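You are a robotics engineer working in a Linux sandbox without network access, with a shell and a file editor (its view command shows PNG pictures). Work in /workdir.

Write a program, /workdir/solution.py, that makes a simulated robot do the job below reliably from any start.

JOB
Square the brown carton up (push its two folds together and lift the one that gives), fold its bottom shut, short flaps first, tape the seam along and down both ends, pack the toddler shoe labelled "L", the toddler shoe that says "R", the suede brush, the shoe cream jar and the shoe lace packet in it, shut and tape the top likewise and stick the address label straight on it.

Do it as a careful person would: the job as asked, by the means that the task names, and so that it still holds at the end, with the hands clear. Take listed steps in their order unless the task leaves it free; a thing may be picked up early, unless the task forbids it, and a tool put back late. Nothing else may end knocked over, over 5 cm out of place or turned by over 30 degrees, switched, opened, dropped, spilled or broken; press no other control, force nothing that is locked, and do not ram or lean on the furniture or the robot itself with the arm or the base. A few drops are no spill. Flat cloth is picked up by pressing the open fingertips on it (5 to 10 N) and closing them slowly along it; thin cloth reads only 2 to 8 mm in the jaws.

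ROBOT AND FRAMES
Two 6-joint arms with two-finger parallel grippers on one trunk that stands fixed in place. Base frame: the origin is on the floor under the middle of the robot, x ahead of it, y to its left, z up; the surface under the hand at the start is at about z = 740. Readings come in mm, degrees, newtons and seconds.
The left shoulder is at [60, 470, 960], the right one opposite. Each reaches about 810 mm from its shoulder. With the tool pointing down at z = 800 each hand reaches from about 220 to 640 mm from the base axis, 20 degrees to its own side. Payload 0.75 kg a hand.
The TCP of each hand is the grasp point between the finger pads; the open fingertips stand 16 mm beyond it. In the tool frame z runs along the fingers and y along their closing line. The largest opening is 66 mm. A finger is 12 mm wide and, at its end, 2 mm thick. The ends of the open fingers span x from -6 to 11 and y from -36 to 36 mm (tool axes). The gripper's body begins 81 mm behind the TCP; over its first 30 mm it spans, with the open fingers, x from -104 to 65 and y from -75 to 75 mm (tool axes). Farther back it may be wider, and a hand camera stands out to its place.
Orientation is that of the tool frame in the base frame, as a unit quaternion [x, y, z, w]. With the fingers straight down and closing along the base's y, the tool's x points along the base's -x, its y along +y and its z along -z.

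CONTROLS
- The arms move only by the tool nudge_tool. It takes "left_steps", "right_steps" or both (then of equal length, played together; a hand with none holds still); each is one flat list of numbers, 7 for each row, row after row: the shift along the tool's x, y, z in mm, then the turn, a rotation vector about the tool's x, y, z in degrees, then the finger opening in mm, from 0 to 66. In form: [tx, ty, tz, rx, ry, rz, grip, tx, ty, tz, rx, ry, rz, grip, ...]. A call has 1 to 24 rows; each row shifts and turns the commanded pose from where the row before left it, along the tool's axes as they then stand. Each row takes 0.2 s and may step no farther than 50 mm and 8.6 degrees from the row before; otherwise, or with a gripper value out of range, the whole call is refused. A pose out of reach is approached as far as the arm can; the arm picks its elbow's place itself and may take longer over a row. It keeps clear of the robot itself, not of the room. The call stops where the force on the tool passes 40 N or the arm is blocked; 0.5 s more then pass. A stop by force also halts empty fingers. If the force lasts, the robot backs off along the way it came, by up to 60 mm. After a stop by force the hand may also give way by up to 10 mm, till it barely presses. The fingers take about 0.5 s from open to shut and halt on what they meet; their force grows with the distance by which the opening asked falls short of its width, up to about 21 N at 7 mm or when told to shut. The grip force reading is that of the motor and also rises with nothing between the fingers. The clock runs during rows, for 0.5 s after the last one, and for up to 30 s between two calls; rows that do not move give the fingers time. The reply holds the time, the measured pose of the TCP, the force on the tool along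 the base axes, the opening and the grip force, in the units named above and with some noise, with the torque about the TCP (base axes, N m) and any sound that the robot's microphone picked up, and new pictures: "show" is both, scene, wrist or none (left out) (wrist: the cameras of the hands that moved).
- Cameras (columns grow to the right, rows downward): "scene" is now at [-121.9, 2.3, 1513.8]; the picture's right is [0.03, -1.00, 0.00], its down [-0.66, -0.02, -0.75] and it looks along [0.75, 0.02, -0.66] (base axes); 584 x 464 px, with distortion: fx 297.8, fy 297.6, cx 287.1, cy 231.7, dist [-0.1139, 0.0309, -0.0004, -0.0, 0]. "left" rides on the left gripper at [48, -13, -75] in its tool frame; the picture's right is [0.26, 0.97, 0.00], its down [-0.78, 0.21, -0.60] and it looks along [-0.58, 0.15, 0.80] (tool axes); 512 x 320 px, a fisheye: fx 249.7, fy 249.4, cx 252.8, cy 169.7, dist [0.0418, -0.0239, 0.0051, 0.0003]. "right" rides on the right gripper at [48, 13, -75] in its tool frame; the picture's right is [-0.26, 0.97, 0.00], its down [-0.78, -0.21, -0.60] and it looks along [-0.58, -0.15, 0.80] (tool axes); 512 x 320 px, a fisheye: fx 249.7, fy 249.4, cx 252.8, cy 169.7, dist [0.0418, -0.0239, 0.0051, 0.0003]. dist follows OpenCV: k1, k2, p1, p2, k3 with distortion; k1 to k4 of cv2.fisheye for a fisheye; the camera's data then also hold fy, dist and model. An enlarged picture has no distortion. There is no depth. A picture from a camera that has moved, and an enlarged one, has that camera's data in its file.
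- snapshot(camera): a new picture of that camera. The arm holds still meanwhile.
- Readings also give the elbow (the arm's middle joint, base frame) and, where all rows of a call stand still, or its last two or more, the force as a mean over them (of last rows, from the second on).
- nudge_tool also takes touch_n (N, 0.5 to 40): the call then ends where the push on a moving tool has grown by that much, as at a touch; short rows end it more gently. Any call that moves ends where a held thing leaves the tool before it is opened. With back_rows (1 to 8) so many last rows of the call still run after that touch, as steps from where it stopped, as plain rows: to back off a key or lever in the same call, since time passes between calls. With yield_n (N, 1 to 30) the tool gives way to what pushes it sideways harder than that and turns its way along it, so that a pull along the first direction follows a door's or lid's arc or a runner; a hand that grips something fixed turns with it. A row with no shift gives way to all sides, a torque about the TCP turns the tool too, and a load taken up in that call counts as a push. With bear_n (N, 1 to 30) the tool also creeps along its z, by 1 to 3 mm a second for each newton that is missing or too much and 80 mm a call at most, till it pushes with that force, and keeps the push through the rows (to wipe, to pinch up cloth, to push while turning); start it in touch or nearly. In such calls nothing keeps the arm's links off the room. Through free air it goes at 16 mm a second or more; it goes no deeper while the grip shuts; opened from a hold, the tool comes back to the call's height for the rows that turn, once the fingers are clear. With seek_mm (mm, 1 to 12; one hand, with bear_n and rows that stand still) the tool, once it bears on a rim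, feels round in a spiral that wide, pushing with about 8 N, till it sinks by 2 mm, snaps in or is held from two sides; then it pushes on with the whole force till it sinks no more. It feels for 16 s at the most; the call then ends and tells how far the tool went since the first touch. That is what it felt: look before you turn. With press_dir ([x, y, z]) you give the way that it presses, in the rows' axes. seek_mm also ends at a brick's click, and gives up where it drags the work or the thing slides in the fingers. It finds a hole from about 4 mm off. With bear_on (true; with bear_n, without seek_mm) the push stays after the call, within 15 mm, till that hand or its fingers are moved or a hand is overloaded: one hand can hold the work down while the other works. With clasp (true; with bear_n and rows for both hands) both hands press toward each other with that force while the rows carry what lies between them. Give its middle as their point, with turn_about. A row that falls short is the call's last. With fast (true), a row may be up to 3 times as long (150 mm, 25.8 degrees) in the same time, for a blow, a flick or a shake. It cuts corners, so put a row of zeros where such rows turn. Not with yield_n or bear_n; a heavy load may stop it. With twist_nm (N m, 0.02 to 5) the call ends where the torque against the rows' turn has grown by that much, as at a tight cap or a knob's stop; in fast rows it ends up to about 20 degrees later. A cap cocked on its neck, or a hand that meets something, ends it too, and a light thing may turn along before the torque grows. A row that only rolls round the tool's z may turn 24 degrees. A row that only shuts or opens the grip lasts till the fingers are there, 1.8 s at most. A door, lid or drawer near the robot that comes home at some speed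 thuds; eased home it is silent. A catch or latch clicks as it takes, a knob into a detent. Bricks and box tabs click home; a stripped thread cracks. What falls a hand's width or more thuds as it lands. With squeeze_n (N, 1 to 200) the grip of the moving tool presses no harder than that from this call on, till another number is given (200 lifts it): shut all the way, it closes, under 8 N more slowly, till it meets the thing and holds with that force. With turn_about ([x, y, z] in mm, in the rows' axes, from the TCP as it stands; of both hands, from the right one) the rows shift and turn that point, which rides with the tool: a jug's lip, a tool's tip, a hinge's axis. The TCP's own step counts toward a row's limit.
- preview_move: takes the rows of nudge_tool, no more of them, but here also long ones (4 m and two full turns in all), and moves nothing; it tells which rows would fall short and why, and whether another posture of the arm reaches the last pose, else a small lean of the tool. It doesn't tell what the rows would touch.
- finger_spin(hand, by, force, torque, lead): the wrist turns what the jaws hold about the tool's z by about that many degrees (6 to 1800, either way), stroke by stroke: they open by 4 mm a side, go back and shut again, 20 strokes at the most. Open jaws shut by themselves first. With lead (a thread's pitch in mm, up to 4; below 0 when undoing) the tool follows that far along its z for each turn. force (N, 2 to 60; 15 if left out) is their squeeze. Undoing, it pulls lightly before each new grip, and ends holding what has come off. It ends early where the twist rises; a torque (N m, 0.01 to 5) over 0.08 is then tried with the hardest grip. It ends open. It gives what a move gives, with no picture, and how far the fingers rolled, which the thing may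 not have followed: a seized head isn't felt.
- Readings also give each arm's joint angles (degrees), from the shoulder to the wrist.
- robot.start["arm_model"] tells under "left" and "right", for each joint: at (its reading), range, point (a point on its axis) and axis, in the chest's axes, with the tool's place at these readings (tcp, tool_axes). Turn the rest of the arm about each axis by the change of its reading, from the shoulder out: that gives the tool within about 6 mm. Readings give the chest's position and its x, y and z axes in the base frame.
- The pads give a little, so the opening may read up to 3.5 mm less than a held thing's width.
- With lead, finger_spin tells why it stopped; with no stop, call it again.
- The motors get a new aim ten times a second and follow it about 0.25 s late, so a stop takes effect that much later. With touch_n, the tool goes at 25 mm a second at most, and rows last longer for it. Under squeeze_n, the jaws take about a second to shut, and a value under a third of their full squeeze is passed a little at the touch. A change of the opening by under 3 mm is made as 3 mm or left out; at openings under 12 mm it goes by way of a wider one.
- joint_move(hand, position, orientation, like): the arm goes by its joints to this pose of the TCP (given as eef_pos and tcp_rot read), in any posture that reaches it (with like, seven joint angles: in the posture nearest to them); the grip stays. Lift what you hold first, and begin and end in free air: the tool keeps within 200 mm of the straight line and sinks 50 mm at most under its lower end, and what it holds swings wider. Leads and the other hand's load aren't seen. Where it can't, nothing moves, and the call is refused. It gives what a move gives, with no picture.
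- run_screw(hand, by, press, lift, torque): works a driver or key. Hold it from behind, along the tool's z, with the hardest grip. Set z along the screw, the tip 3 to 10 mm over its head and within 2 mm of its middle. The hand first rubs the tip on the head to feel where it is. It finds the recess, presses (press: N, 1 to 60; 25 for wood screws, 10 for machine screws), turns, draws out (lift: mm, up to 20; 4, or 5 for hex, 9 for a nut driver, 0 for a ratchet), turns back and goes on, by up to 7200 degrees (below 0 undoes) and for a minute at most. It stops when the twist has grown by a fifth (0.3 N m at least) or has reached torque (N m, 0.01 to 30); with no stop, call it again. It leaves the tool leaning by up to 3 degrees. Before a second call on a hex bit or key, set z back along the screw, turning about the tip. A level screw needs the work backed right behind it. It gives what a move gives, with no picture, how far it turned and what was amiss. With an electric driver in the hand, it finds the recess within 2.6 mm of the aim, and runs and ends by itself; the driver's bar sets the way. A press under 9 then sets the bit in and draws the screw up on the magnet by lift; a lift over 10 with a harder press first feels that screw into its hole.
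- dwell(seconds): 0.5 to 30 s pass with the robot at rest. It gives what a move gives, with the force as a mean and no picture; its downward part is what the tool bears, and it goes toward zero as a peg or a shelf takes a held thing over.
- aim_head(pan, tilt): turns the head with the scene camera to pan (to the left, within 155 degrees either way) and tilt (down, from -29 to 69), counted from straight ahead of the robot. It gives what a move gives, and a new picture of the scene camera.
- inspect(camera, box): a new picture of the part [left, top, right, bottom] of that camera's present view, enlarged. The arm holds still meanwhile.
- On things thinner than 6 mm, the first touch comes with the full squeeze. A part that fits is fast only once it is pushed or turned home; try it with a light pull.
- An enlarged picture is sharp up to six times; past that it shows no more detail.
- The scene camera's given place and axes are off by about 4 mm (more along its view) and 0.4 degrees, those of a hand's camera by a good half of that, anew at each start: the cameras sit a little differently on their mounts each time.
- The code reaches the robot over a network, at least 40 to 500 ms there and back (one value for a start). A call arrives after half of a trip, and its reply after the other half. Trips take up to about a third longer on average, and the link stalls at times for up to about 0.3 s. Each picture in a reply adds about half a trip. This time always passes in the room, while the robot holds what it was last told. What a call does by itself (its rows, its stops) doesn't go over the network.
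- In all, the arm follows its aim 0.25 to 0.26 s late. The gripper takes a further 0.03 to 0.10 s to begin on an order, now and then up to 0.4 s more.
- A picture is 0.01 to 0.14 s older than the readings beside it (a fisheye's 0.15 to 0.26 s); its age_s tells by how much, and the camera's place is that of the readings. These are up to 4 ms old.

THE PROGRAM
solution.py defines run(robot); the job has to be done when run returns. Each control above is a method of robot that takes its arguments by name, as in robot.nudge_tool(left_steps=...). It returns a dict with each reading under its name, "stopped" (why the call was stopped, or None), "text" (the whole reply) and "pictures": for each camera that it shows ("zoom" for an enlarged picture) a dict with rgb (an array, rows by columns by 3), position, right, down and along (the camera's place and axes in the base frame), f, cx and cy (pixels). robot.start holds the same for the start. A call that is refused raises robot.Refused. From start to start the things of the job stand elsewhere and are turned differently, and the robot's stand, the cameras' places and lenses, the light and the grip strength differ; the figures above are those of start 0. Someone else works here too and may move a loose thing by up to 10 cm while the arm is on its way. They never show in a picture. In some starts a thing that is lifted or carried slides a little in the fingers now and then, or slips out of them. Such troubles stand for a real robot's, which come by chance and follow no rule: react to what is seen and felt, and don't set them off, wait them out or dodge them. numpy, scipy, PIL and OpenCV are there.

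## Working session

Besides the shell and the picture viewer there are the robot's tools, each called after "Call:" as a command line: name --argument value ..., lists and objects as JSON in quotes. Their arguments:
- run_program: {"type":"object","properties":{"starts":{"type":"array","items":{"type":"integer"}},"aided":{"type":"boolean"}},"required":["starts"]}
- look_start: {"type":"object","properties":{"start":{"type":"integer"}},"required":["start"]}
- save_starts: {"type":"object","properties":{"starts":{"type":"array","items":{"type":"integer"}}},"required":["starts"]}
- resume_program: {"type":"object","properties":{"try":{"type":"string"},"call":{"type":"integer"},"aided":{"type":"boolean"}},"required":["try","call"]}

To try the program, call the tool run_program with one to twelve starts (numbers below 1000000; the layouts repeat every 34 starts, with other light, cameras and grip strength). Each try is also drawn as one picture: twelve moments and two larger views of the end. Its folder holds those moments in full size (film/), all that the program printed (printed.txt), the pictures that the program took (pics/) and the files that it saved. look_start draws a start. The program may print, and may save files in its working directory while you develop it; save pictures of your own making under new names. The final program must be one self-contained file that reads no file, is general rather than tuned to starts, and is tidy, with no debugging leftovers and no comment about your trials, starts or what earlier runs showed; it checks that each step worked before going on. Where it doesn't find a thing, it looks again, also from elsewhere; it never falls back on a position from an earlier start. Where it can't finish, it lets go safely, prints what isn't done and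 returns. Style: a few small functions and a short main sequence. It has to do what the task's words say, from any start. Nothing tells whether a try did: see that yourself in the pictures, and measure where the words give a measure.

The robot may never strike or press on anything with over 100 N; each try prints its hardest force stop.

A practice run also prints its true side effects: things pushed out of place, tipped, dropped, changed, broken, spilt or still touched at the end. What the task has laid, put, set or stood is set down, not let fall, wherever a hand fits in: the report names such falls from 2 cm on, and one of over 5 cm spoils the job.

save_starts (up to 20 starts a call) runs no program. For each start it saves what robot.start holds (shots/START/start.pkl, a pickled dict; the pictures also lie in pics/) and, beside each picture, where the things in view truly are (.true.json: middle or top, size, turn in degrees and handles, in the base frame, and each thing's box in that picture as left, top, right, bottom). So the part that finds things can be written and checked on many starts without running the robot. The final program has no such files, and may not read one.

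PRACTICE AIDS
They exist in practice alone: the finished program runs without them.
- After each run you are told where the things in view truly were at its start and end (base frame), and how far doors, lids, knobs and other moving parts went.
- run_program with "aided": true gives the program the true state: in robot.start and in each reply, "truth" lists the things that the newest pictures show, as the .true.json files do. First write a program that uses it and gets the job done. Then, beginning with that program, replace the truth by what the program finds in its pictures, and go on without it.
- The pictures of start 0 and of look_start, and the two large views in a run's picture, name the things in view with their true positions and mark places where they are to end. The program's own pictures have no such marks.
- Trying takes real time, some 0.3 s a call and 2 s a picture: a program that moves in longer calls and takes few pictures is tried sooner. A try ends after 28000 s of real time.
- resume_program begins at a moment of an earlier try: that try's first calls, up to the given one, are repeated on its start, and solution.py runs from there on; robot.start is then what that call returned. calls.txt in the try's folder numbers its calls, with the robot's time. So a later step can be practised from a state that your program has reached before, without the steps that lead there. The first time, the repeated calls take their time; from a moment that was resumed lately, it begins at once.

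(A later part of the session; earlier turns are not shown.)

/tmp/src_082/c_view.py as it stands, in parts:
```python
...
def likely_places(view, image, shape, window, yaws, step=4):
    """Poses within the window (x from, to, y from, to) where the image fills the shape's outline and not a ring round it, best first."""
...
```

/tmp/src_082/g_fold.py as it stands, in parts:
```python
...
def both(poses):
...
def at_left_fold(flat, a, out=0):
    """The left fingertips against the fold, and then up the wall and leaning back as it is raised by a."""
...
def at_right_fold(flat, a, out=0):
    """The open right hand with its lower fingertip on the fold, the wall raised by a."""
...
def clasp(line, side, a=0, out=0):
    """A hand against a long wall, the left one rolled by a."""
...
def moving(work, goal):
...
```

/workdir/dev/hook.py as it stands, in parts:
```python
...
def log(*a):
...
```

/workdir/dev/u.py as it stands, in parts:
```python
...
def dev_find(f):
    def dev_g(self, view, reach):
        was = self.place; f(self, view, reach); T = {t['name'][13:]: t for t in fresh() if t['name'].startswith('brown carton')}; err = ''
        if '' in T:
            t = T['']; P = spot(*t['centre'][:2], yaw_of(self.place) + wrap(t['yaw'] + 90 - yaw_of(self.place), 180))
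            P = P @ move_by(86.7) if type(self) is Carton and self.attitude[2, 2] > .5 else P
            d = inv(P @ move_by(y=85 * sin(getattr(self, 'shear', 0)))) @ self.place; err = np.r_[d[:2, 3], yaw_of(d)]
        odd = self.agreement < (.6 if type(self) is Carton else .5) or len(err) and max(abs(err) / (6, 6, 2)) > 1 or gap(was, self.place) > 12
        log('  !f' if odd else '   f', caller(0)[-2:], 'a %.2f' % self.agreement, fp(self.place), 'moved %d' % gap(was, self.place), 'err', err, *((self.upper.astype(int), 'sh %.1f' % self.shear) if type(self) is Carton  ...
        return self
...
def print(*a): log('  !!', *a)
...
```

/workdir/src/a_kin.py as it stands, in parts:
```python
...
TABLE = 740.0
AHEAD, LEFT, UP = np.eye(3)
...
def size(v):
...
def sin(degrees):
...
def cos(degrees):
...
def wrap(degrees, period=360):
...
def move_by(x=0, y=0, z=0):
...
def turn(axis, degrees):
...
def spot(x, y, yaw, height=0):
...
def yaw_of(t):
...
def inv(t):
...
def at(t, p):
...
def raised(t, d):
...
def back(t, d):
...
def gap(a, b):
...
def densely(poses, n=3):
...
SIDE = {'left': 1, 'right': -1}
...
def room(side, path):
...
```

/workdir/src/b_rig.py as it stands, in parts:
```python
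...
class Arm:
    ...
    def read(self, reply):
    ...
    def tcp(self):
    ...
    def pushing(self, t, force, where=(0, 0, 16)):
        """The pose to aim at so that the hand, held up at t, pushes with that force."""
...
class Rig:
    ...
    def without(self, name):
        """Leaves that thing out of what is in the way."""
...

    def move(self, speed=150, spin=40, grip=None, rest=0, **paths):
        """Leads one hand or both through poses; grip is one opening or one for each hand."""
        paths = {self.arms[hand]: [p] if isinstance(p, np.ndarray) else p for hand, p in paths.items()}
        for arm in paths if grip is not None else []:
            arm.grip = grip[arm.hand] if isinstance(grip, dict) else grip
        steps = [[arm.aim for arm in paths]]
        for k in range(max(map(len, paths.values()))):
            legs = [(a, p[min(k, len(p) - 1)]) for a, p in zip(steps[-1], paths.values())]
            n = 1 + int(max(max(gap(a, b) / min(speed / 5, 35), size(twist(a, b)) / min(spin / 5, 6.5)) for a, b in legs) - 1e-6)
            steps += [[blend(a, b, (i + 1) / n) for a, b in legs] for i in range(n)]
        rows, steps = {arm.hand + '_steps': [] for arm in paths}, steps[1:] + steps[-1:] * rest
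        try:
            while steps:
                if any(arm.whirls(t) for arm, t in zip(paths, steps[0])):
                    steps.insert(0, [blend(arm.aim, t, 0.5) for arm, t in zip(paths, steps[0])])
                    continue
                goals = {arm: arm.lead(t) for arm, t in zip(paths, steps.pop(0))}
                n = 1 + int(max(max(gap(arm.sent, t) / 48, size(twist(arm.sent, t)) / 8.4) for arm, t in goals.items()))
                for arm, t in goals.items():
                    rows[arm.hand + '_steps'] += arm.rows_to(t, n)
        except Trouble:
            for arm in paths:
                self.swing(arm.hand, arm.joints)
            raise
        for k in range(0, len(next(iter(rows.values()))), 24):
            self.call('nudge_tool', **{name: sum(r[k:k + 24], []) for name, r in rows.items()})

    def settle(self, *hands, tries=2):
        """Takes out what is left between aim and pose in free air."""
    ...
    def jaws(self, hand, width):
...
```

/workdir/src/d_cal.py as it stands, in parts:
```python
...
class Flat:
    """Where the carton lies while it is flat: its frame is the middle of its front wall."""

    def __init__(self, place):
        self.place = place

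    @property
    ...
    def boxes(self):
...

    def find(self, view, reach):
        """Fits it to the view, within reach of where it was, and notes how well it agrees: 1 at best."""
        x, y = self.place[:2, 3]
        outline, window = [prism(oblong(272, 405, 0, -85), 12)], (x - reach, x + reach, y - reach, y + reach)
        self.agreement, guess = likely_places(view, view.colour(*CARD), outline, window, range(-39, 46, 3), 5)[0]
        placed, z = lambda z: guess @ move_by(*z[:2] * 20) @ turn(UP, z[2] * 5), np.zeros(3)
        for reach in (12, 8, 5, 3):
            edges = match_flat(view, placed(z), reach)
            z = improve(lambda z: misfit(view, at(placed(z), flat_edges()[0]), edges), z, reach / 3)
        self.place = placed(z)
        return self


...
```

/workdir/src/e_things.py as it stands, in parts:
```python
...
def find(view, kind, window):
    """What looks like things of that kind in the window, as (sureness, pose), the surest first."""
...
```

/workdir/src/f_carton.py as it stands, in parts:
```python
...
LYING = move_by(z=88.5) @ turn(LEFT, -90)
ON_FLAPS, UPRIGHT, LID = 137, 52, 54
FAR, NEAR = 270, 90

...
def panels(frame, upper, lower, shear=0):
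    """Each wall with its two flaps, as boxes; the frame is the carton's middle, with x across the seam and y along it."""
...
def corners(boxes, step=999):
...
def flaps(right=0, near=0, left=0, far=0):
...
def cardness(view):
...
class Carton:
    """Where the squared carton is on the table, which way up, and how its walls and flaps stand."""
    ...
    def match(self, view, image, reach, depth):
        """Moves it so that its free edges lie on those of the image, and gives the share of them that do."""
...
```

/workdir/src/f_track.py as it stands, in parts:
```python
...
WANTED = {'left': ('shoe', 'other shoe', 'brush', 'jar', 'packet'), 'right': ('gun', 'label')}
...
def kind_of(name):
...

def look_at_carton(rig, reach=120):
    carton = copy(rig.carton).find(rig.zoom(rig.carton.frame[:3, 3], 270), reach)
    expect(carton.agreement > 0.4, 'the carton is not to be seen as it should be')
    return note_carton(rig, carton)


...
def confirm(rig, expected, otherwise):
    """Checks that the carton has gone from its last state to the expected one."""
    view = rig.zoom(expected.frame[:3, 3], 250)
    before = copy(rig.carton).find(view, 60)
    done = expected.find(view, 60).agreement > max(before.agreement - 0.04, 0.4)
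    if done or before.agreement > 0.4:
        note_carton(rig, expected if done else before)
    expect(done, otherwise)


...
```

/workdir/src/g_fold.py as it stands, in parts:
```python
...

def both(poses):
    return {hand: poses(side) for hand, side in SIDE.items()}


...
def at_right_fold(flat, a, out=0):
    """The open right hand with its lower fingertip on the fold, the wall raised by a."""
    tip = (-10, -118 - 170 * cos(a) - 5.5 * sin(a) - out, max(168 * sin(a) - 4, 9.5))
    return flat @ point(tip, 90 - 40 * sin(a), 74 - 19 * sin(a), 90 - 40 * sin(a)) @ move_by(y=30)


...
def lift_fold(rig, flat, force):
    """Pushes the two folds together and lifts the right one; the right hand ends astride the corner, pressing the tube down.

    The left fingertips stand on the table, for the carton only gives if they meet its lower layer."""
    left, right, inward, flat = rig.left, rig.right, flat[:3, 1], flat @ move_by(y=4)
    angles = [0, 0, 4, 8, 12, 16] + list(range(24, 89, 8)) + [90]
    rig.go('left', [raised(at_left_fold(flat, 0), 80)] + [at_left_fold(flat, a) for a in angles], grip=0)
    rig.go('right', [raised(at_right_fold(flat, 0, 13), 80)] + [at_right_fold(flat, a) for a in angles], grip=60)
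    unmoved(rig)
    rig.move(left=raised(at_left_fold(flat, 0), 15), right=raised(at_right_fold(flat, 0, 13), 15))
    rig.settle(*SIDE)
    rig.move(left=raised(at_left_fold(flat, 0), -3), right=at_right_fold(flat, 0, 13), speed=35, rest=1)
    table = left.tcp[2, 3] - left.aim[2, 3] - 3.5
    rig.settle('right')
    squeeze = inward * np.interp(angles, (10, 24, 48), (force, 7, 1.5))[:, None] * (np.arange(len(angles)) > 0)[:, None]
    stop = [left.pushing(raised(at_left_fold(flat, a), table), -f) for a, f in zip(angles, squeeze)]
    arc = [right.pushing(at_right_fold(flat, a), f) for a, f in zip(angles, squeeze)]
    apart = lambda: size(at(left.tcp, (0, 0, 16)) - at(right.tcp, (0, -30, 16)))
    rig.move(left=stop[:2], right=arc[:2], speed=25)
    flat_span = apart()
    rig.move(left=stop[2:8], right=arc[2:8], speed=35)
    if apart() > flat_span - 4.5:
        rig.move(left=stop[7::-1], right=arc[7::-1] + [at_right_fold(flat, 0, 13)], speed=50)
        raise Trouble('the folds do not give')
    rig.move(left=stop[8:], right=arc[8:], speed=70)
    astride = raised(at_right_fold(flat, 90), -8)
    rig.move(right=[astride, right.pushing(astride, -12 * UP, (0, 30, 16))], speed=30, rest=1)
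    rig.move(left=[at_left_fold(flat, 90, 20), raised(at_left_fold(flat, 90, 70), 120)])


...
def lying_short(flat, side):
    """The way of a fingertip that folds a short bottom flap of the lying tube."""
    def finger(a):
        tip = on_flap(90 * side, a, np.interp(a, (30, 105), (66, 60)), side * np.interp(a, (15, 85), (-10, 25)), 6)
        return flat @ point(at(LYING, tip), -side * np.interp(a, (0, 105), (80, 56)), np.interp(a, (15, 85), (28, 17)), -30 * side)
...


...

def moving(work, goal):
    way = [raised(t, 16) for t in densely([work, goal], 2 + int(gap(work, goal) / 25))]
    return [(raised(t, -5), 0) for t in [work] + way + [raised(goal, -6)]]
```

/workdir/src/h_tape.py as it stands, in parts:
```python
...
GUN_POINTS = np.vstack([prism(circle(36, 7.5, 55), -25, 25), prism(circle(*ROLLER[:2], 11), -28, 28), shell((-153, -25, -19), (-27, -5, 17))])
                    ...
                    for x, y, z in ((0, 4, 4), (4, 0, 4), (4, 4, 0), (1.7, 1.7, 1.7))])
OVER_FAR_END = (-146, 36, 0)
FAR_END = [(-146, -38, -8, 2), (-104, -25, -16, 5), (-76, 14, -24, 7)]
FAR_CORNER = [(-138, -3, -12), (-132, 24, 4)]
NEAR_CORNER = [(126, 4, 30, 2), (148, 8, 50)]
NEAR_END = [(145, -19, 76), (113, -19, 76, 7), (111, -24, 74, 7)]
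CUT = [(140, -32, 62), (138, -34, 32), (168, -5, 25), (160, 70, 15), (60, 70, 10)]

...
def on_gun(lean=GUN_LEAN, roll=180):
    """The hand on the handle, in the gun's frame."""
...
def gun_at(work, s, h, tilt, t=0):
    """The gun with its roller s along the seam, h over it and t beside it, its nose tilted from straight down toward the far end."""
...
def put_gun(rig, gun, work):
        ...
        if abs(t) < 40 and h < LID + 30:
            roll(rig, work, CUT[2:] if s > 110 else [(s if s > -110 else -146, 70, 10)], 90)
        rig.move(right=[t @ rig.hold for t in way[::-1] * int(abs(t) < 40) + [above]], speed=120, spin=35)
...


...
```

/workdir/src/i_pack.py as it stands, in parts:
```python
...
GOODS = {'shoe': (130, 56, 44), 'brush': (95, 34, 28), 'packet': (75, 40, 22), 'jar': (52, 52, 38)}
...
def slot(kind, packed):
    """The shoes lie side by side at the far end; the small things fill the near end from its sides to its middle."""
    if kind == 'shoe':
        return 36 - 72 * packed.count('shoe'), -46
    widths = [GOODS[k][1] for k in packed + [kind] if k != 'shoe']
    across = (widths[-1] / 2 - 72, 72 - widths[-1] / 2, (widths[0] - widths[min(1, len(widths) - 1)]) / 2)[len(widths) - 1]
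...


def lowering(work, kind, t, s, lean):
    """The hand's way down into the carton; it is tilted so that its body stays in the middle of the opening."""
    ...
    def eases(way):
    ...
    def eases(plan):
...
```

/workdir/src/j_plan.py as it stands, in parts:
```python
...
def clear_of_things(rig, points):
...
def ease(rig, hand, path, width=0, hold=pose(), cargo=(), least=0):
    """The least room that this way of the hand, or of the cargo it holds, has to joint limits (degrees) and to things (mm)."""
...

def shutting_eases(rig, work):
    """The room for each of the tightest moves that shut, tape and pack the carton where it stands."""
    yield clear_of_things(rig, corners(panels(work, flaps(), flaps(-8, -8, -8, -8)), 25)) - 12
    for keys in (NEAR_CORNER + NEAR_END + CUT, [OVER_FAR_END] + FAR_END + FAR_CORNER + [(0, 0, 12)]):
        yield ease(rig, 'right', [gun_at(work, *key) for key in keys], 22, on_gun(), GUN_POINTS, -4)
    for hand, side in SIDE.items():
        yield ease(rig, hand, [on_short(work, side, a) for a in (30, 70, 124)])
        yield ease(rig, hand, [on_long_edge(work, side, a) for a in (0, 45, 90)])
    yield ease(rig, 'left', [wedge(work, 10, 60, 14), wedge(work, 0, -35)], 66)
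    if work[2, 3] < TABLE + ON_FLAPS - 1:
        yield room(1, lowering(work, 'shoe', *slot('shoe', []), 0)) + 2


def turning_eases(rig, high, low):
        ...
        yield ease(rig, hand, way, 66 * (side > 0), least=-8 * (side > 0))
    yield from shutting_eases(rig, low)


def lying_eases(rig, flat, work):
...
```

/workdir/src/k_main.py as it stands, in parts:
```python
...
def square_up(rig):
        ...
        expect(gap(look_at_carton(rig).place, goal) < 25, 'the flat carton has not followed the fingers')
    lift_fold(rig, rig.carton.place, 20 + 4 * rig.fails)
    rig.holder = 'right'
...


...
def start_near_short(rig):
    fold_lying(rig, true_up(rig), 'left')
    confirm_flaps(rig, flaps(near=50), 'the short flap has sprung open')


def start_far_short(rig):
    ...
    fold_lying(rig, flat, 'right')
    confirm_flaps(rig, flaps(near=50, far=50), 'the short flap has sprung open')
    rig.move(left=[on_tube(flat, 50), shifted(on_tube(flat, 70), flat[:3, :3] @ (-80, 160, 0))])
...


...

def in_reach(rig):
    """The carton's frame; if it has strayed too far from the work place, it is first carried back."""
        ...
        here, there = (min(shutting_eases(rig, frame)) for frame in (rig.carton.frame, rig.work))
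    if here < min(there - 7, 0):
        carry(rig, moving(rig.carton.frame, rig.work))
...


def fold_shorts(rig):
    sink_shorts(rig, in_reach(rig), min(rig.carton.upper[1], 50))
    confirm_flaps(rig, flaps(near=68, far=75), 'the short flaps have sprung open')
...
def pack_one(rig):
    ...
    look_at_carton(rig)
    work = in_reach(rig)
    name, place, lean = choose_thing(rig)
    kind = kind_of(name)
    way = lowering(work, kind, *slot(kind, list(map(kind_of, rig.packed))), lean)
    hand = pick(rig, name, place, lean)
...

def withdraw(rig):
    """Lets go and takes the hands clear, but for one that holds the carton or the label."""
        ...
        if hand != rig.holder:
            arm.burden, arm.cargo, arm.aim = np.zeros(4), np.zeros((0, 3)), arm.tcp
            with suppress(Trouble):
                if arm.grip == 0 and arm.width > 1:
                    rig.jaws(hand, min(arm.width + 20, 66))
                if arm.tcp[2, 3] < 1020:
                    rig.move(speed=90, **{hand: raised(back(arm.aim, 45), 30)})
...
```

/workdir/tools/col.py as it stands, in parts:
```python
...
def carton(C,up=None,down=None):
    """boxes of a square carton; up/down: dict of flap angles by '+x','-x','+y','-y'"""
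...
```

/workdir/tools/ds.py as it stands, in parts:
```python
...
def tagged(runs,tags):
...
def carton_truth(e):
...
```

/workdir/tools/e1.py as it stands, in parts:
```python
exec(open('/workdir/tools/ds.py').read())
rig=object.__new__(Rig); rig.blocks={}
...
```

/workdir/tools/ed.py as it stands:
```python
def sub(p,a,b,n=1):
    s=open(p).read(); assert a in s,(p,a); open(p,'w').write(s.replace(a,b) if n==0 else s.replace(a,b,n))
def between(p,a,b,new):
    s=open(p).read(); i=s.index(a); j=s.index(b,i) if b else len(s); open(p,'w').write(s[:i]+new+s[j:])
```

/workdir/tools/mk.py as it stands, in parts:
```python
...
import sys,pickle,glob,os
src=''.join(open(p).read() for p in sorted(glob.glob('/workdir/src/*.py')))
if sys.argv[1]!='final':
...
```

```bash
cd /workdir && cat > /tmp/q.py <<'E'
exec(open('/workdir/tools/ds.py').read())
for name,e,v in tagged([82,83],['confirm']):
    if e['step']!='stand': continue
    T=carton_truth(e); t=T['']; P=spot(*t['centre'][:2],t['yaw']+90)@move_by(86.7); out=[]
    for n,f in ((50,50),(36,50),(50,36),(36,36)):
        c=Carton(spot(375,-10,62),move_by(z=ON_FLAPS),flaps(near=n,far=f),flaps()); t0=time.time(); c.find(v,60)
        d=inv(P@move_by(y=85*sin(c.shear)))@c.place; out.append('%.2f %s'%(c.agreement,np.r_[d[:2,3],yaw_of(d)].round().astype(int)))
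    print(name,[round(T.get(k+' bottom flap',{}).get('now',-1)) for k in('left','right')],*out,'%.2f'%(time.time()-t0),sep=' | ')
E
python3 /tmp/q.py
```

```text
082_0 | [40, 51] | 0.78 [0 3 0] | 0.77 [0 2 0] | 0.82 [0 3 0] | 0.81 [0 2 0] | 0.33
082_6 | [50, 50] | 0.75 [2 6 1] | 0.75 [2 6 1] | 0.74 [4 2 1] | 0.73 [3 3 1] | 0.31
082_12 | [51, 50] | 0.81 [1 1 0] | 0.79 [1 2 0] | 0.78 [1 1 0] | 0.76 [1 2 0] | 0.29
082_17 | [46, 41] | 0.71 [ 1 -3  0] | 0.71 [ 2 -5  0] | 0.80 [1 0 0] | 0.80 [ 1 -1  0] | 0.30
083_40 | [51, 50] | 0.78 [3 4 0] | 0.77 [3 4 0] | 0.80 [4 2 0] | 0.80 [4 3 0] | 0.27
083_44 | [50, 50] | 0.78 [0 0 1] | 0.79 [0 0 1] | 0.77 [ 0 -1  1] | 0.81 [-1  1  1] | 0.33
083_51 | [50, 37] | 0.68 [ 2 -3  0] | 0.60 [ 2 -7  0] | 0.79 [1 0 0] | 0.81 [1 1 0] | 0.28
083_52 | [34, 50] | 0.38 [-15   8   7] | 0.39 [-14   7   7] | 0.74 [-1  2  1] | 0.75 [-1  2  1] | 0.26
083_61 | [49, 36] | 0.68 [ 1 -3  0] | 0.70 [ 1 -2  0] | 0.81 [ 0 -1  0] | 0.81 [0 0 0] | 0.28
083_70 | [50, 51] | 0.77 [-1  2  1] | 0.77 [-1  2  1] | 0.35 [-1 24 -4] | 0.34 [ 0 25 -4] | 0.31
083_99 | [50, 47] | 0.77 [ 0 -3  0] | 0.77 [ 0 -2  0] | 0.82 [ 0 -4  0] | 0.82 [ 0 -3  0] | 0.28
```

```bash
cd /workdir && cp -r src /tmp/src_083 && cat > /tmp/e.py <<'E'
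exec(open('/workdir/tools/ed.py').read())
between('src/f_carton.py','    def find(self, view, reach):',None,'''    def fitted(self, view, brown, light, start):
        """A copy that is fitted to the view from that place on, with how well its edges agree: 1 at best."""
        fit = copy(self)
        fit.place, fit.bend = start, np.zeros(4)
        for reach in (16, 12, 8):
            fit.match(view, brown, reach, 999)
        inner = [fit.match(view, light, reach, 12) for reach in (8, 5, 3, 2)][-1]
        fit.agreement = (inner + copy(fit).match(view, brown, 4, 999)) / 2
        return fit

    def find(self, view, reach):
        """The carton as the view shows it, within reach of where it was."""
        brown, (x, y) = cardness(view), self.place[:2, 3]
        light = np.log(cv2.GaussianBlur(view.rgb[..., 0] + np.float32(25), (0, 0), 1)) + brown / 2
        shape = [at(inv(self.place), corners([part])) for part in self.boxes()]
        turns = yaw_of(self.place) + np.arange(-reach // 12, reach // 12 + 1) * 3
        likely = likely_places(view, brown, shape, (x - reach, x + reach, y - reach, y + reach), turns, 5)[0][1]
        fits = []
        for start in (likely, self.place, likely @ turn(UP, 7), likely @ turn(UP, -7)):
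            if not fits or fits[-1].agreement < 0.7:
                fits.append(self.fitted(view, brown, light, start))
        return max(fits, key=lambda fit: fit.agreement)
''')
sub('src/d_cal.py','''    def __init__(self, place):
        self.place = place
''','''    def __init__(self, place, agreement=1):
        self.place, self.agreement = place, agreement
''')
sub('src/d_cal.py','''"""Fits it to the view, within reach of where it was, and notes how well it agrees: 1 at best."""''','''"""The flat carton as the view shows it, within reach of where it was."""''')
sub('src/d_cal.py','self.agreement, guess = likely','agreement, guess = likely')
sub('src/d_cal.py','''        self.place = placed(z)
        return self
''','''        return Flat(placed(z), agreement)
''')
sub('src/f_track.py','copy(rig.carton).find','rig.carton.find',0)
between('src/f_track.py','    before = rig.carton.find(view, 60)','    if done or','''    before, expected = rig.carton.find(view, 60), expected.find(view, 60)
    done = expected.agreement > max(before.agreement - 0.04, 0.4)
''')
sub('dev/u.py',"was = self.place; f(self, view, reach); T","was = self.place; self = f(self, view, reach); T")
E
python3 /tmp/e.py; cat > /tmp/q.py <<'E'
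exec(open('/workdir/tools/ds.py').read())
rng=np.random.default_rng(0); R={}
for name,e,v in tagged([83],['confirm','look_at_carton','unmoved']):
    if not e['carton'] or e['carton'][0]!='Carton' or '' not in carton_truth(e): continue
    c=object.__new__(Carton); c.__dict__.update(e['carton'][1]); t=carton_truth(e)['']
    if e['tag']=='confirm':
        if e['step']!='stand': continue
        c=Carton(spot(375,-10,62),move_by(z=ON_FLAPS),flaps(near=50,far=50),flaps())
    if e['step']=='stand' and e['tag']!='confirm' and name=='083_52': continue
    P=spot(*t['centre'][:2],yaw_of(c.place)+wrap(t['yaw']+90-yaw_of(c.place),180)); P=P@move_by(86.7) if c.attitude[2,2]>.5 else P
    t0=time.time(); f=c.find(v,60 if e['tag']=='confirm' else 120)
    d=inv(P@move_by(y=85*sin(f.shear)))@f.place; err=np.r_[d[:2,3],yaw_of(d)]
    R.setdefault(e['tag'],[]).append((f.agreement,size(err[:2]),abs(err[2]),time.time()-t0))
    if size(err[:2])>8 or abs(err[2])>2.5 or f.agreement<.45: print(name,e['n'],e['step'],e['at'][-4:-2],'%.2f'%f.agreement,err,'moved %d'%gap(f.place,c.place))
for k,r in R.items(): print(k,len(r),np.percentile(r,(0,10,50,90,100),axis=0).T.round(2).tolist())
E
python3 /tmp/q.py
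```

```text
083_51 96 stand ['upend', 'confirm'] 0.71 [  3.9 -13.2   0.1] moved 16
look_at_carton 101 [[0.49, 0.8, 0.84, 0.93, 0.98], [0.1, 0.62, 2.52, 4.39, 5.21], [0.0, 0.01, 0.22, 0.48, 1.31], [0.27, 0.28, 0.32, 0.35, 1.04]]
unmoved 91 [[0.48, 0.74, 0.85, 0.91, 0.96], [0.41, 0.98, 2.31, 4.4, 6.64], [0.0, 0.03, 0.24, 0.63, 1.12], [0.28, 0.28, 0.32, 0.36, 1.39]]
confirm 7 [[0.68, 0.7, 0.77, 0.78, 0.78], [0.33, 1.66, 2.6, 8.59, 13.77], [0.02, 0.07, 0.2, 0.82, 0.91], [0.25, 0.27, 0.34, 0.96, 1.08]]
```

```bash
cd /workdir && cat > /tmp/q.py <<'E'
exec(open('/workdir/tools/ds.py').read())
for name,e,v in tagged([82,83],['confirm','look_at_carton','unmoved']):
    if not (e['step']=='stand' and e['tag']=='confirm' or e['step']=='shorts1' and e['tag']=='unmoved' or e['step']=='stand' and e['tag']=='look_at_carton' and name!='083_52'): continue
    T=carton_truth(e); t=T['']; lying=e['tag']=='look_at_carton'; P=spot(*t['centre'][:2],t['yaw']+90)@move_by(86.7*(not lying)); out=[]
    for n in (50,43,38):
        c=Carton(P@move_by(5,-4),LYING,flaps(near=n,far=n),flaps()) if lying else Carton(spot(375,-10,62),move_by(z=ON_FLAPS),flaps(near=n,far=n),flaps())
        c=c.find(v,60)
        d=inv(P@move_by(y=85*sin(c.shear)))@c.place; out.append('%.2f %s'%(c.agreement,np.r_[d[:2,3],yaw_of(d)].round().astype(int)))
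    print(name,e['tag'][:4],[round(T.get(k+' bottom flap',{}).get('now',-1)) for k in('left','right')],*out,sep=' | ')
E
python3 /tmp/q.py
```

```text
082_0 | look | [40, 51] | 0.86 [-1 -1  0] | 0.88 [-1 -1  0] | 0.86 [-1 -1  0]
082_0 | conf | [40, 51] | 0.78 [0 3 0] | 0.77 [0 3 0] | 0.81 [0 2 0]
082_0 | unmo | [40, 51] | 0.70 [-1  2  0] | 0.70 [-1  1  0] | 0.75 [-1  0  0]
082_6 | look | [50, 50] | 0.91 [0 4 0] | 0.89 [0 4 0] | 0.86 [0 4 0]
082_6 | conf | [50, 50] | 0.75 [2 6 1] | 0.75 [2 6 1] | 0.73 [4 3 1]
082_6 | unmo | [50, 50] | 0.69 [4 4 1] | 0.69 [3 4 1] | 0.69 [4 2 1]
082_12 | look | [51, 50] | 0.89 [3 1 0] | 0.89 [3 0 0] | 0.83 [3 1 0]
082_12 | conf | [51, 50] | 0.81 [1 1 0] | 0.81 [1 1 0] | 0.77 [1 2 0]
082_12 | unmo | [51, 50] | 0.81 [1 0 0] | 0.80 [1 0 0] | 0.79 [1 0 0]
082_17 | look | [46, 41] | 0.87 [0 1 0] | 0.89 [0 1 0] | 0.86 [0 1 0]
082_17 | conf | [46, 41] | 0.71 [ 1 -3  0] | 0.80 [1 0 0] | 0.79 [ 1 -1  0]
082_17 | unmo | [46, 41] | 0.65 [ 2 -4  0] | 0.75 [0 1 0] | 0.74 [0 2 0]
083_40 | look | [51, 50] | 0.96 [1 5 0] | 0.96 [1 5 0] | 0.92 [1 5 0]
083_40 | conf | [51, 50] | 0.78 [3 4 0] | 0.79 [4 3 0] | 0.80 [4 3 0]
083_40 | unmo | [51, 50] | 0.77 [5 1 0] | 0.77 [5 1 0] | 0.77 [5 1 0]
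083_44 | look | [50, 50] | 0.91 [3 0 0] | 0.91 [3 0 0] | 0.87 [3 0 0]
083_44 | conf | [50, 50] | 0.78 [0 0 1] | 0.78 [0 0 1] | 0.79 [0 1 1]
083_44 | unmo | [50, 50] | 0.79 [ 0 -1  1] | 0.79 [0 0 1] | 0.79 [-1  0  1]
083_51 | look | [50, 37] | 0.89 [0 1 0] | 0.91 [0 1 0] | 0.89 [0 1 0]
083_51 | conf | [50, 37] | 0.71 [  4 -13   0] | 0.80 [1 1 0] | 0.80 [1 1 0]
083_51 | unmo | [50, 37] | 0.64 [1 1 0] | 0.78 [1 2 0] | 0.78 [1 2 0]
083_52 | conf | [34, 50] | 0.74 [-1  2  1] | 0.74 [-1  2  1] | 0.75 [-1  2  1]
083_61 | look | [50, 36] | 0.90 [ 1 -1  0] | 0.90 [ 1 -1  0] | 0.90 [ 1 -1  0]
083_61 | conf | [49, 36] | 0.68 [ 1 -3  0] | 0.81 [0 0 0] | 0.81 [0 0 0]
083_61 | unmo | [49, 36] | 0.68 [ 1 -2  0] | 0.77 [0 0 0] | 0.77 [0 1 0]
083_70 | look | [51, 51] | 0.92 [0 0 0] | 0.92 [0 0 0] | 0.87 [0 0 0]
083_70 | conf | [50, 51] | 0.77 [-1  2  1] | 0.77 [-1  2  1] | 0.77 [-1  2  1]
083_70 | unmo | [50, 51] | 0.76 [-1  1  1] | 0.76 [-1  1  1] | 0.76 [-1  2  1]
083_99 | look | [50, 47] | 0.89 [ 2 -1  0] | 0.89 [ 2 -1  0] | 0.86 [ 2 -1  0]
083_99 | conf | [50, 47] | 0.77 [ 0 -3  0] | 0.78 [ 0 -3  0] | 0.82 [ 0 -4  0]
083_99 | unmo | [50, 47] | 0.66 [ 0 -5  0] | 0.66 [ 0 -4  0] | 0.74 [ 1 -5  0]
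```

```bash
cd /workdir && cat > /tmp/e.py <<'E'
exec(open('/workdir/tools/ed.py').read())
K='src/k_main.py'
sub(K,'flaps(near=50)','flaps(near=STARTED)'); sub(K,'flaps(near=50, far=50)','flaps(near=STARTED, far=STARTED)')
sub(K,'min(rig.carton.upper[1], 50)','min(rig.carton.upper[1], STARTED)')
sub('src/f_carton.py','FAR, NEAR = 270, 90','FAR, NEAR, STARTED = 270, 90, 42')
between(K,'def in_reach','    if here <','''def in_reach(rig, eases=shutting_eases):
    """The carton's frame; if it has strayed too far from the work place, it is first carried back."""
    with rig.without('carton'):
        here, there = (min(eases(rig, frame)) for frame in (rig.carton.frame, rig.work))
''')
sub(K,'''    work = in_reach(rig)
    name, place''','''    work = in_reach(rig, packing_eases)
    name, place''')
sub(K,'''    work = in_reach(rig)
    label =''','''    work = in_reach(rig) if rig.fails else rig.carton.frame
    label =''')
sub(K,'''def withdraw(rig):''','''def let_go(rig, arm):
    """Lowers what the hand holds till it rests on something, and opens the fingers."""
    with suppress(Trouble):
        rig.move(speed=25, touch=10, **{arm.hand: raised(arm.aim, min(0, TABLE + 30 - arm.aim[2, 3]))})
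    arm.burden, arm.cargo = np.zeros(4), np.zeros((0, 3))
    rig.jaws(arm.hand, min(arm.width + 20, 66))


def withdraw(rig):''')
sub(K,'''            arm.burden, arm.cargo, arm.aim = np.zeros(4), np.zeros((0, 3)), arm.tcp
            with suppress(Trouble):
                if arm.grip == 0 and arm.width > 1:
                    rig.jaws(hand, min(arm.width + 20, 66))
''','''            arm.aim = arm.tcp
            with suppress(Trouble):
                if arm.grip == 0 and arm.width > 1:
                    let_go(rig, arm)
                arm.burden, arm.cargo = np.zeros(4), np.zeros((0, 3))
''')
sub(K,'''    arm.burden, arm.cargo = np.zeros(4), np.zeros((0, 3))
    rig.jaws(arm.hand''','''    rig.jaws(arm.hand''')
B='src/b_rig.py'
import glob
B=[p for p in glob.glob('src/*.py') if 'def move(self' in open(p).read()][0]
sub(B,'grip=None, rest=0, **paths):','grip=None, rest=0, touch=None, **paths):')
sub(B,"for name, r in rows.items()})","for name, r in rows.items()}, **{'touch_n': touch} if touch else {})")
J='src/j_plan.py'
between(J,'def shutting_eases','    for hand, side in SIDE.items():\n        yield ease(rig, hand, [on_short','''def shutting_eases(rig, work):
    """The room for each of the tightest moves that shut and tape the carton where it stands."""
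    yield clear_of_things(rig, corners(panels(work, flaps(), flaps(-8, -8, -8, -8)), 25)) - 12
    near, far = ([gun_at(work, *key) for key in keys] for keys in (NEAR_CORNER + NEAR_END + CUT, [OVER_FAR_END] + FAR_END + FAR_CORNER))
    yield room(-1, [gun @ on_gun() for gun in far]) - 11
    for guns in (near, far + near[:1]):
        yield ease(rig, 'right', guns, 22, on_gun(), GUN_POINTS, -4)
''')
sub(J,'''    if work[2, 3] < TABLE + ON_FLAPS - 1:
        yield room(1, lowering(work, 'shoe', *slot('shoe', []), 0)) + 2
''','''

def packing_eases(rig, work):
    for name in set(WANTED['left']) - set(rig.packed):
        yield room(1, lowering(work, kind_of(name), *slot(kind_of(name), rig.packed), 0)) + 2
''')
sub(J,'    yield from shutting_eases(rig, low)\n','    yield from shutting_eases(rig, low)\n    yield from packing_eases(rig, low)\n')
sub(K,"slot(kind, list(map(kind_of, rig.packed)))","slot(kind, rig.packed)")
sub('src/i_pack.py','''    if kind == 'shoe':
        return 36 - 72 * packed.count('shoe'), -46
    widths = [GOODS[k][1] for k in packed + [kind] if k != 'shoe']''','''    kinds = list(map(kind_of, packed))
    if kind == 'shoe':
        return 36 - 72 * kinds.count('shoe'), -46
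    widths = [GOODS[k][1] for k in kinds + [kind] if k != 'shoe']''')
G='src/g_fold.py'
between(G,'def moving',None,'''def moving(work, goal):
    """The left hand is rolled over for the upright carton, so that it clears the table."""
    h, roll = (-5, 0) if work[2, 3] > TABLE + 2 * UPRIGHT else (28, 180)
    way = [raised(t, 16) for t in densely([work, goal], 2 + int(gap(work, goal) / 25))]
    return [(raised(t, h), roll) for t in [work] + way + [raised(goal, -6)]]
''')
between(G,'    rig.move(left=raised(at_left_fold(flat, 0), 15)','    apart = lambda','''    on_table = lambda h: {'left': raised(at_left_fold(flat, 0), h), 'right': raised(at_right_fold(flat, 0, 13), h - FOLD_HIGH)}
    rig.move(**on_table(15))
    rig.settle(*SIDE)
    rig.move(speed=35, rest=1, **on_table(-3))
    felt = {arm: arm.tcp[2, 3] - arm.aim[2, 3] - 3.5 for arm in (left, right)}
    rig.move(right=raised(at_right_fold(flat, 0, 13), felt[right]), speed=35)
    rig.settle('right')
    rig.move(right=raised(at_right_fold(flat, 0, -7), felt[right]), speed=25, rest=1)
    squeeze = inward * np.interp(angles, (10, 24, 48), (force, 7, 1.5))[:, None]
    stop = [left.pushing(raised(at_left_fold(flat, a), felt[left]), -f) for a, f in zip(angles, squeeze)]
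    arc = [right.pushing(raised(at_right_fold(flat, a), felt[right] * cos(a)), f) for a, f in zip(angles, squeeze)]
''')
sub(G,'angles = [0, 0, 4, 8, 12, 16]','angles = [0, 4, 8, 12, 16]')
sub(G,'left=stop[:2], right=arc[:2]','left=stop[0], right=arc[0]')
sub(G,'left=stop[2:8], right=arc[2:8]','left=stop[1:7], right=arc[1:7]')
sub(G,'left=stop[7::-1], right=arc[7::-1] + [at_right_fold(flat, 0, 13)]','left=stop[6::-1] + [at_left_fold(flat, 0)], right=arc[6::-1] + [at_right_fold(flat, 0, 13)]')
sub(G,'left=stop[8:], right=arc[8:]','left=stop[7:], right=arc[7:]')
sub(G,'max(168 * sin(a) - 4, 9.5)','max(168 * sin(a) - 4, FOLD_HIGH)')
sub(G,'def both(poses):','FOLD_HIGH = 9.5\n\n\ndef both(poses):')
sub(K,'20 + 4 * rig.fails','20 + 2 * rig.fails')
H='src/h_tape.py'
sub(H,'OVER_FAR_END = (-146, 36, 0)','OVER_FAR_END = (-150, 30, 5)')
sub(H,'(111, -24, 74, 7)]','(111, -25, 74, 7), (111, -33, 70, 7)]')
sub(H,'CUT = [(140, -32, 62), (138, -34, 32)','CUT = [(140, -36, 60), (138, -36, 32)')
sub(H,'[(s if s > -110 else -146, 70, 10)]','[(s, 50, 15) if s > -110 else OVER_FAR_END]')
E
python3 /tmp/e.py && cat > dev/x8.py <<'E'
UNTIL = 'square'
E
python3 tools/mk.py u.py,x8.py && sed -n '/^def lift_fold/,/^def take_over/p' src/g_fold.py && python3 - <<'E'
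exec(open('/workdir/tools/u.py').read())
class R: blocks={}; packed=[]
for W in (spot(375,-10,62,ON_FLAPS),spot(375,-10,62,UPRIGHT),spot(385,-10,62,UPRIGHT)): print(np.round(list(shutting_eases(R,W))),np.round(list(packing_eases(R,W))))
W=spot(375,-10,62,UPRIGHT); R.blocks={}
for hand,side in SIDE.items(): print(hand,[round(ease(R,hand,[clasp(l,side,a,o) for l,a in moving(spot(x,y,yw,UPRIGHT),W) for o in (25,0)],66*(side>0))) for x,y,yw in ((400,-30,64),(440,40,62),(330,60,62),(420,-90,62),(330,-70,62),(470,-10,62))])
E
```

```text
def lift_fold(rig, flat, force):
    """Pushes the two folds together and lifts the right one; the right hand ends astride the corner, pressing the tube down.

    The left fingertips stand on the table, for the carton only gives if they meet its lower layer."""
    left, right, inward, flat = rig.left, rig.right, flat[:3, 1], flat @ move_by(y=4)
    angles = [0, 4, 8, 12, 16] + list(range(24, 89, 8)) + [90]
    rig.go('left', [raised(at_left_fold(flat, 0), 80)] + [at_left_fold(flat, a) for a in angles], grip=0)
    rig.go('right', [raised(at_right_fold(flat, 0, 13), 80)] + [at_right_fold(flat, a) for a in angles], grip=60)
    unmoved(rig)
    on_table = lambda h: {'left': raised(at_left_fold(flat, 0), h), 'right': raised(at_right_fold(flat, 0, 13), h - FOLD_HIGH)}
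    rig.move(**on_table(15))
    rig.settle(*SIDE)
    rig.move(speed=35, rest=1, **on_table(-3))
    felt = {arm: arm.tcp[2, 3] - arm.aim[2, 3] - 3.5 for arm in (left, right)}
    rig.move(right=raised(at_right_fold(flat, 0, 13), felt[right]), speed=35)
    rig.settle('right')
    rig.move(right=raised(at_right_fold(flat, 0, -7), felt[right]), speed=25, rest=1)
    squeeze = inward * np.interp(angles, (10, 24, 48), (force, 7, 1.5))[:, None]
    stop = [left.pushing(raised(at_left_fold(flat, a), felt[left]), -f) for a, f in zip(angles, squeeze)]
    arc = [right.pushing(raised(at_right_fold(flat, a), felt[right] * cos(a)), f) for a, f in zip(angles, squeeze)]
    apart = lambda: size(at(left.tcp, (0, 0, 16)) - at(right.tcp, (0, -30, 16)))
    rig.move(left=stop[0], right=arc[0], speed=25)
    flat_span = apart()
    rig.move(left=stop[1:7], right=arc[1:7], speed=35)
    if apart() > flat_span - 4.5:
        rig.move(left=stop[6::-1] + [at_left_fold(flat, 0)], right=arc[6::-1] + [at_right_fold(flat, 0, 13)], speed=50)
        raise Trouble('the folds do not give')
    rig.move(left=stop[7:], right=arc[7:], speed=70)
    astride = raised(at_right_fold(flat, 90), -8)
    rig.move(right=[astride, right.pushing(astride, -12 * UP, (0, 30, 16))], speed=30, rest=1)
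    rig.move(left=[at_left_fold(flat, 90, 20), raised(at_left_fold(flat, 90, 70), 120)])


def take_over(rig, flat):
[17. 13. 24.  8. 31. 39. 28. 39. 15.] [13. -0. 17. -0. 13.]
[ 18.  18.  13. -15.  30.  28.  26.  31.  19.] [25. 15. 26. 15. 25.]
[ 28.  19.  13. -15.  37.  27.  24.  29.  18.] [24. 13. 25. 13. 24.]
left [9, 4, 12, -4, 12, -11]
right [25, 25, -4, 25, -4, 25]
```

```bash
cd /workdir && cat > /tmp/e.py <<'E'
exec(open('/workdir/tools/ed.py').read())
between('src/j_plan.py','    near, far = (','    for hand, side in SIDE.items():\n        yield ease(rig, hand, [on_short','''    yield room(-1, [gun_at(work, *key) @ on_gun() for key in FAR_END + FAR_CORNER]) - 10
    for keys in (NEAR_CORNER + NEAR_END + CUT, [OVER_FAR_END] + FAR_END + FAR_CORNER + [(0, 0, 12)]):
        yield ease(rig, 'right', [gun_at(work, *key) for key in keys], 22, on_gun(), GUN_POINTS, -4)
''')
E
python3 /tmp/e.py; python3 tools/mk.py u.py,x8.py; python3 - <<'E'
exec(open('/workdir/tools/u.py').read())
class R: blocks={}; packed=[]
for W in (spot(375,-10,62,ON_FLAPS),spot(395,-12,66,ON_FLAPS),spot(375,-10,62,UPRIGHT),spot(385,-10,62,UPRIGHT)): print(np.round(list(shutting_eases(R,W))))
E
```

```text
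[17. 14. 24. 24. 31. 39. 28. 39. 15.]
[38. -6. 32.  4. 30. 38. 21. 35.  8.]
[18. 19. 13. 11. 30. 28. 26. 31. 19.]
[28. 20. 13. 11. 37. 27. 24. 29. 18.]
```

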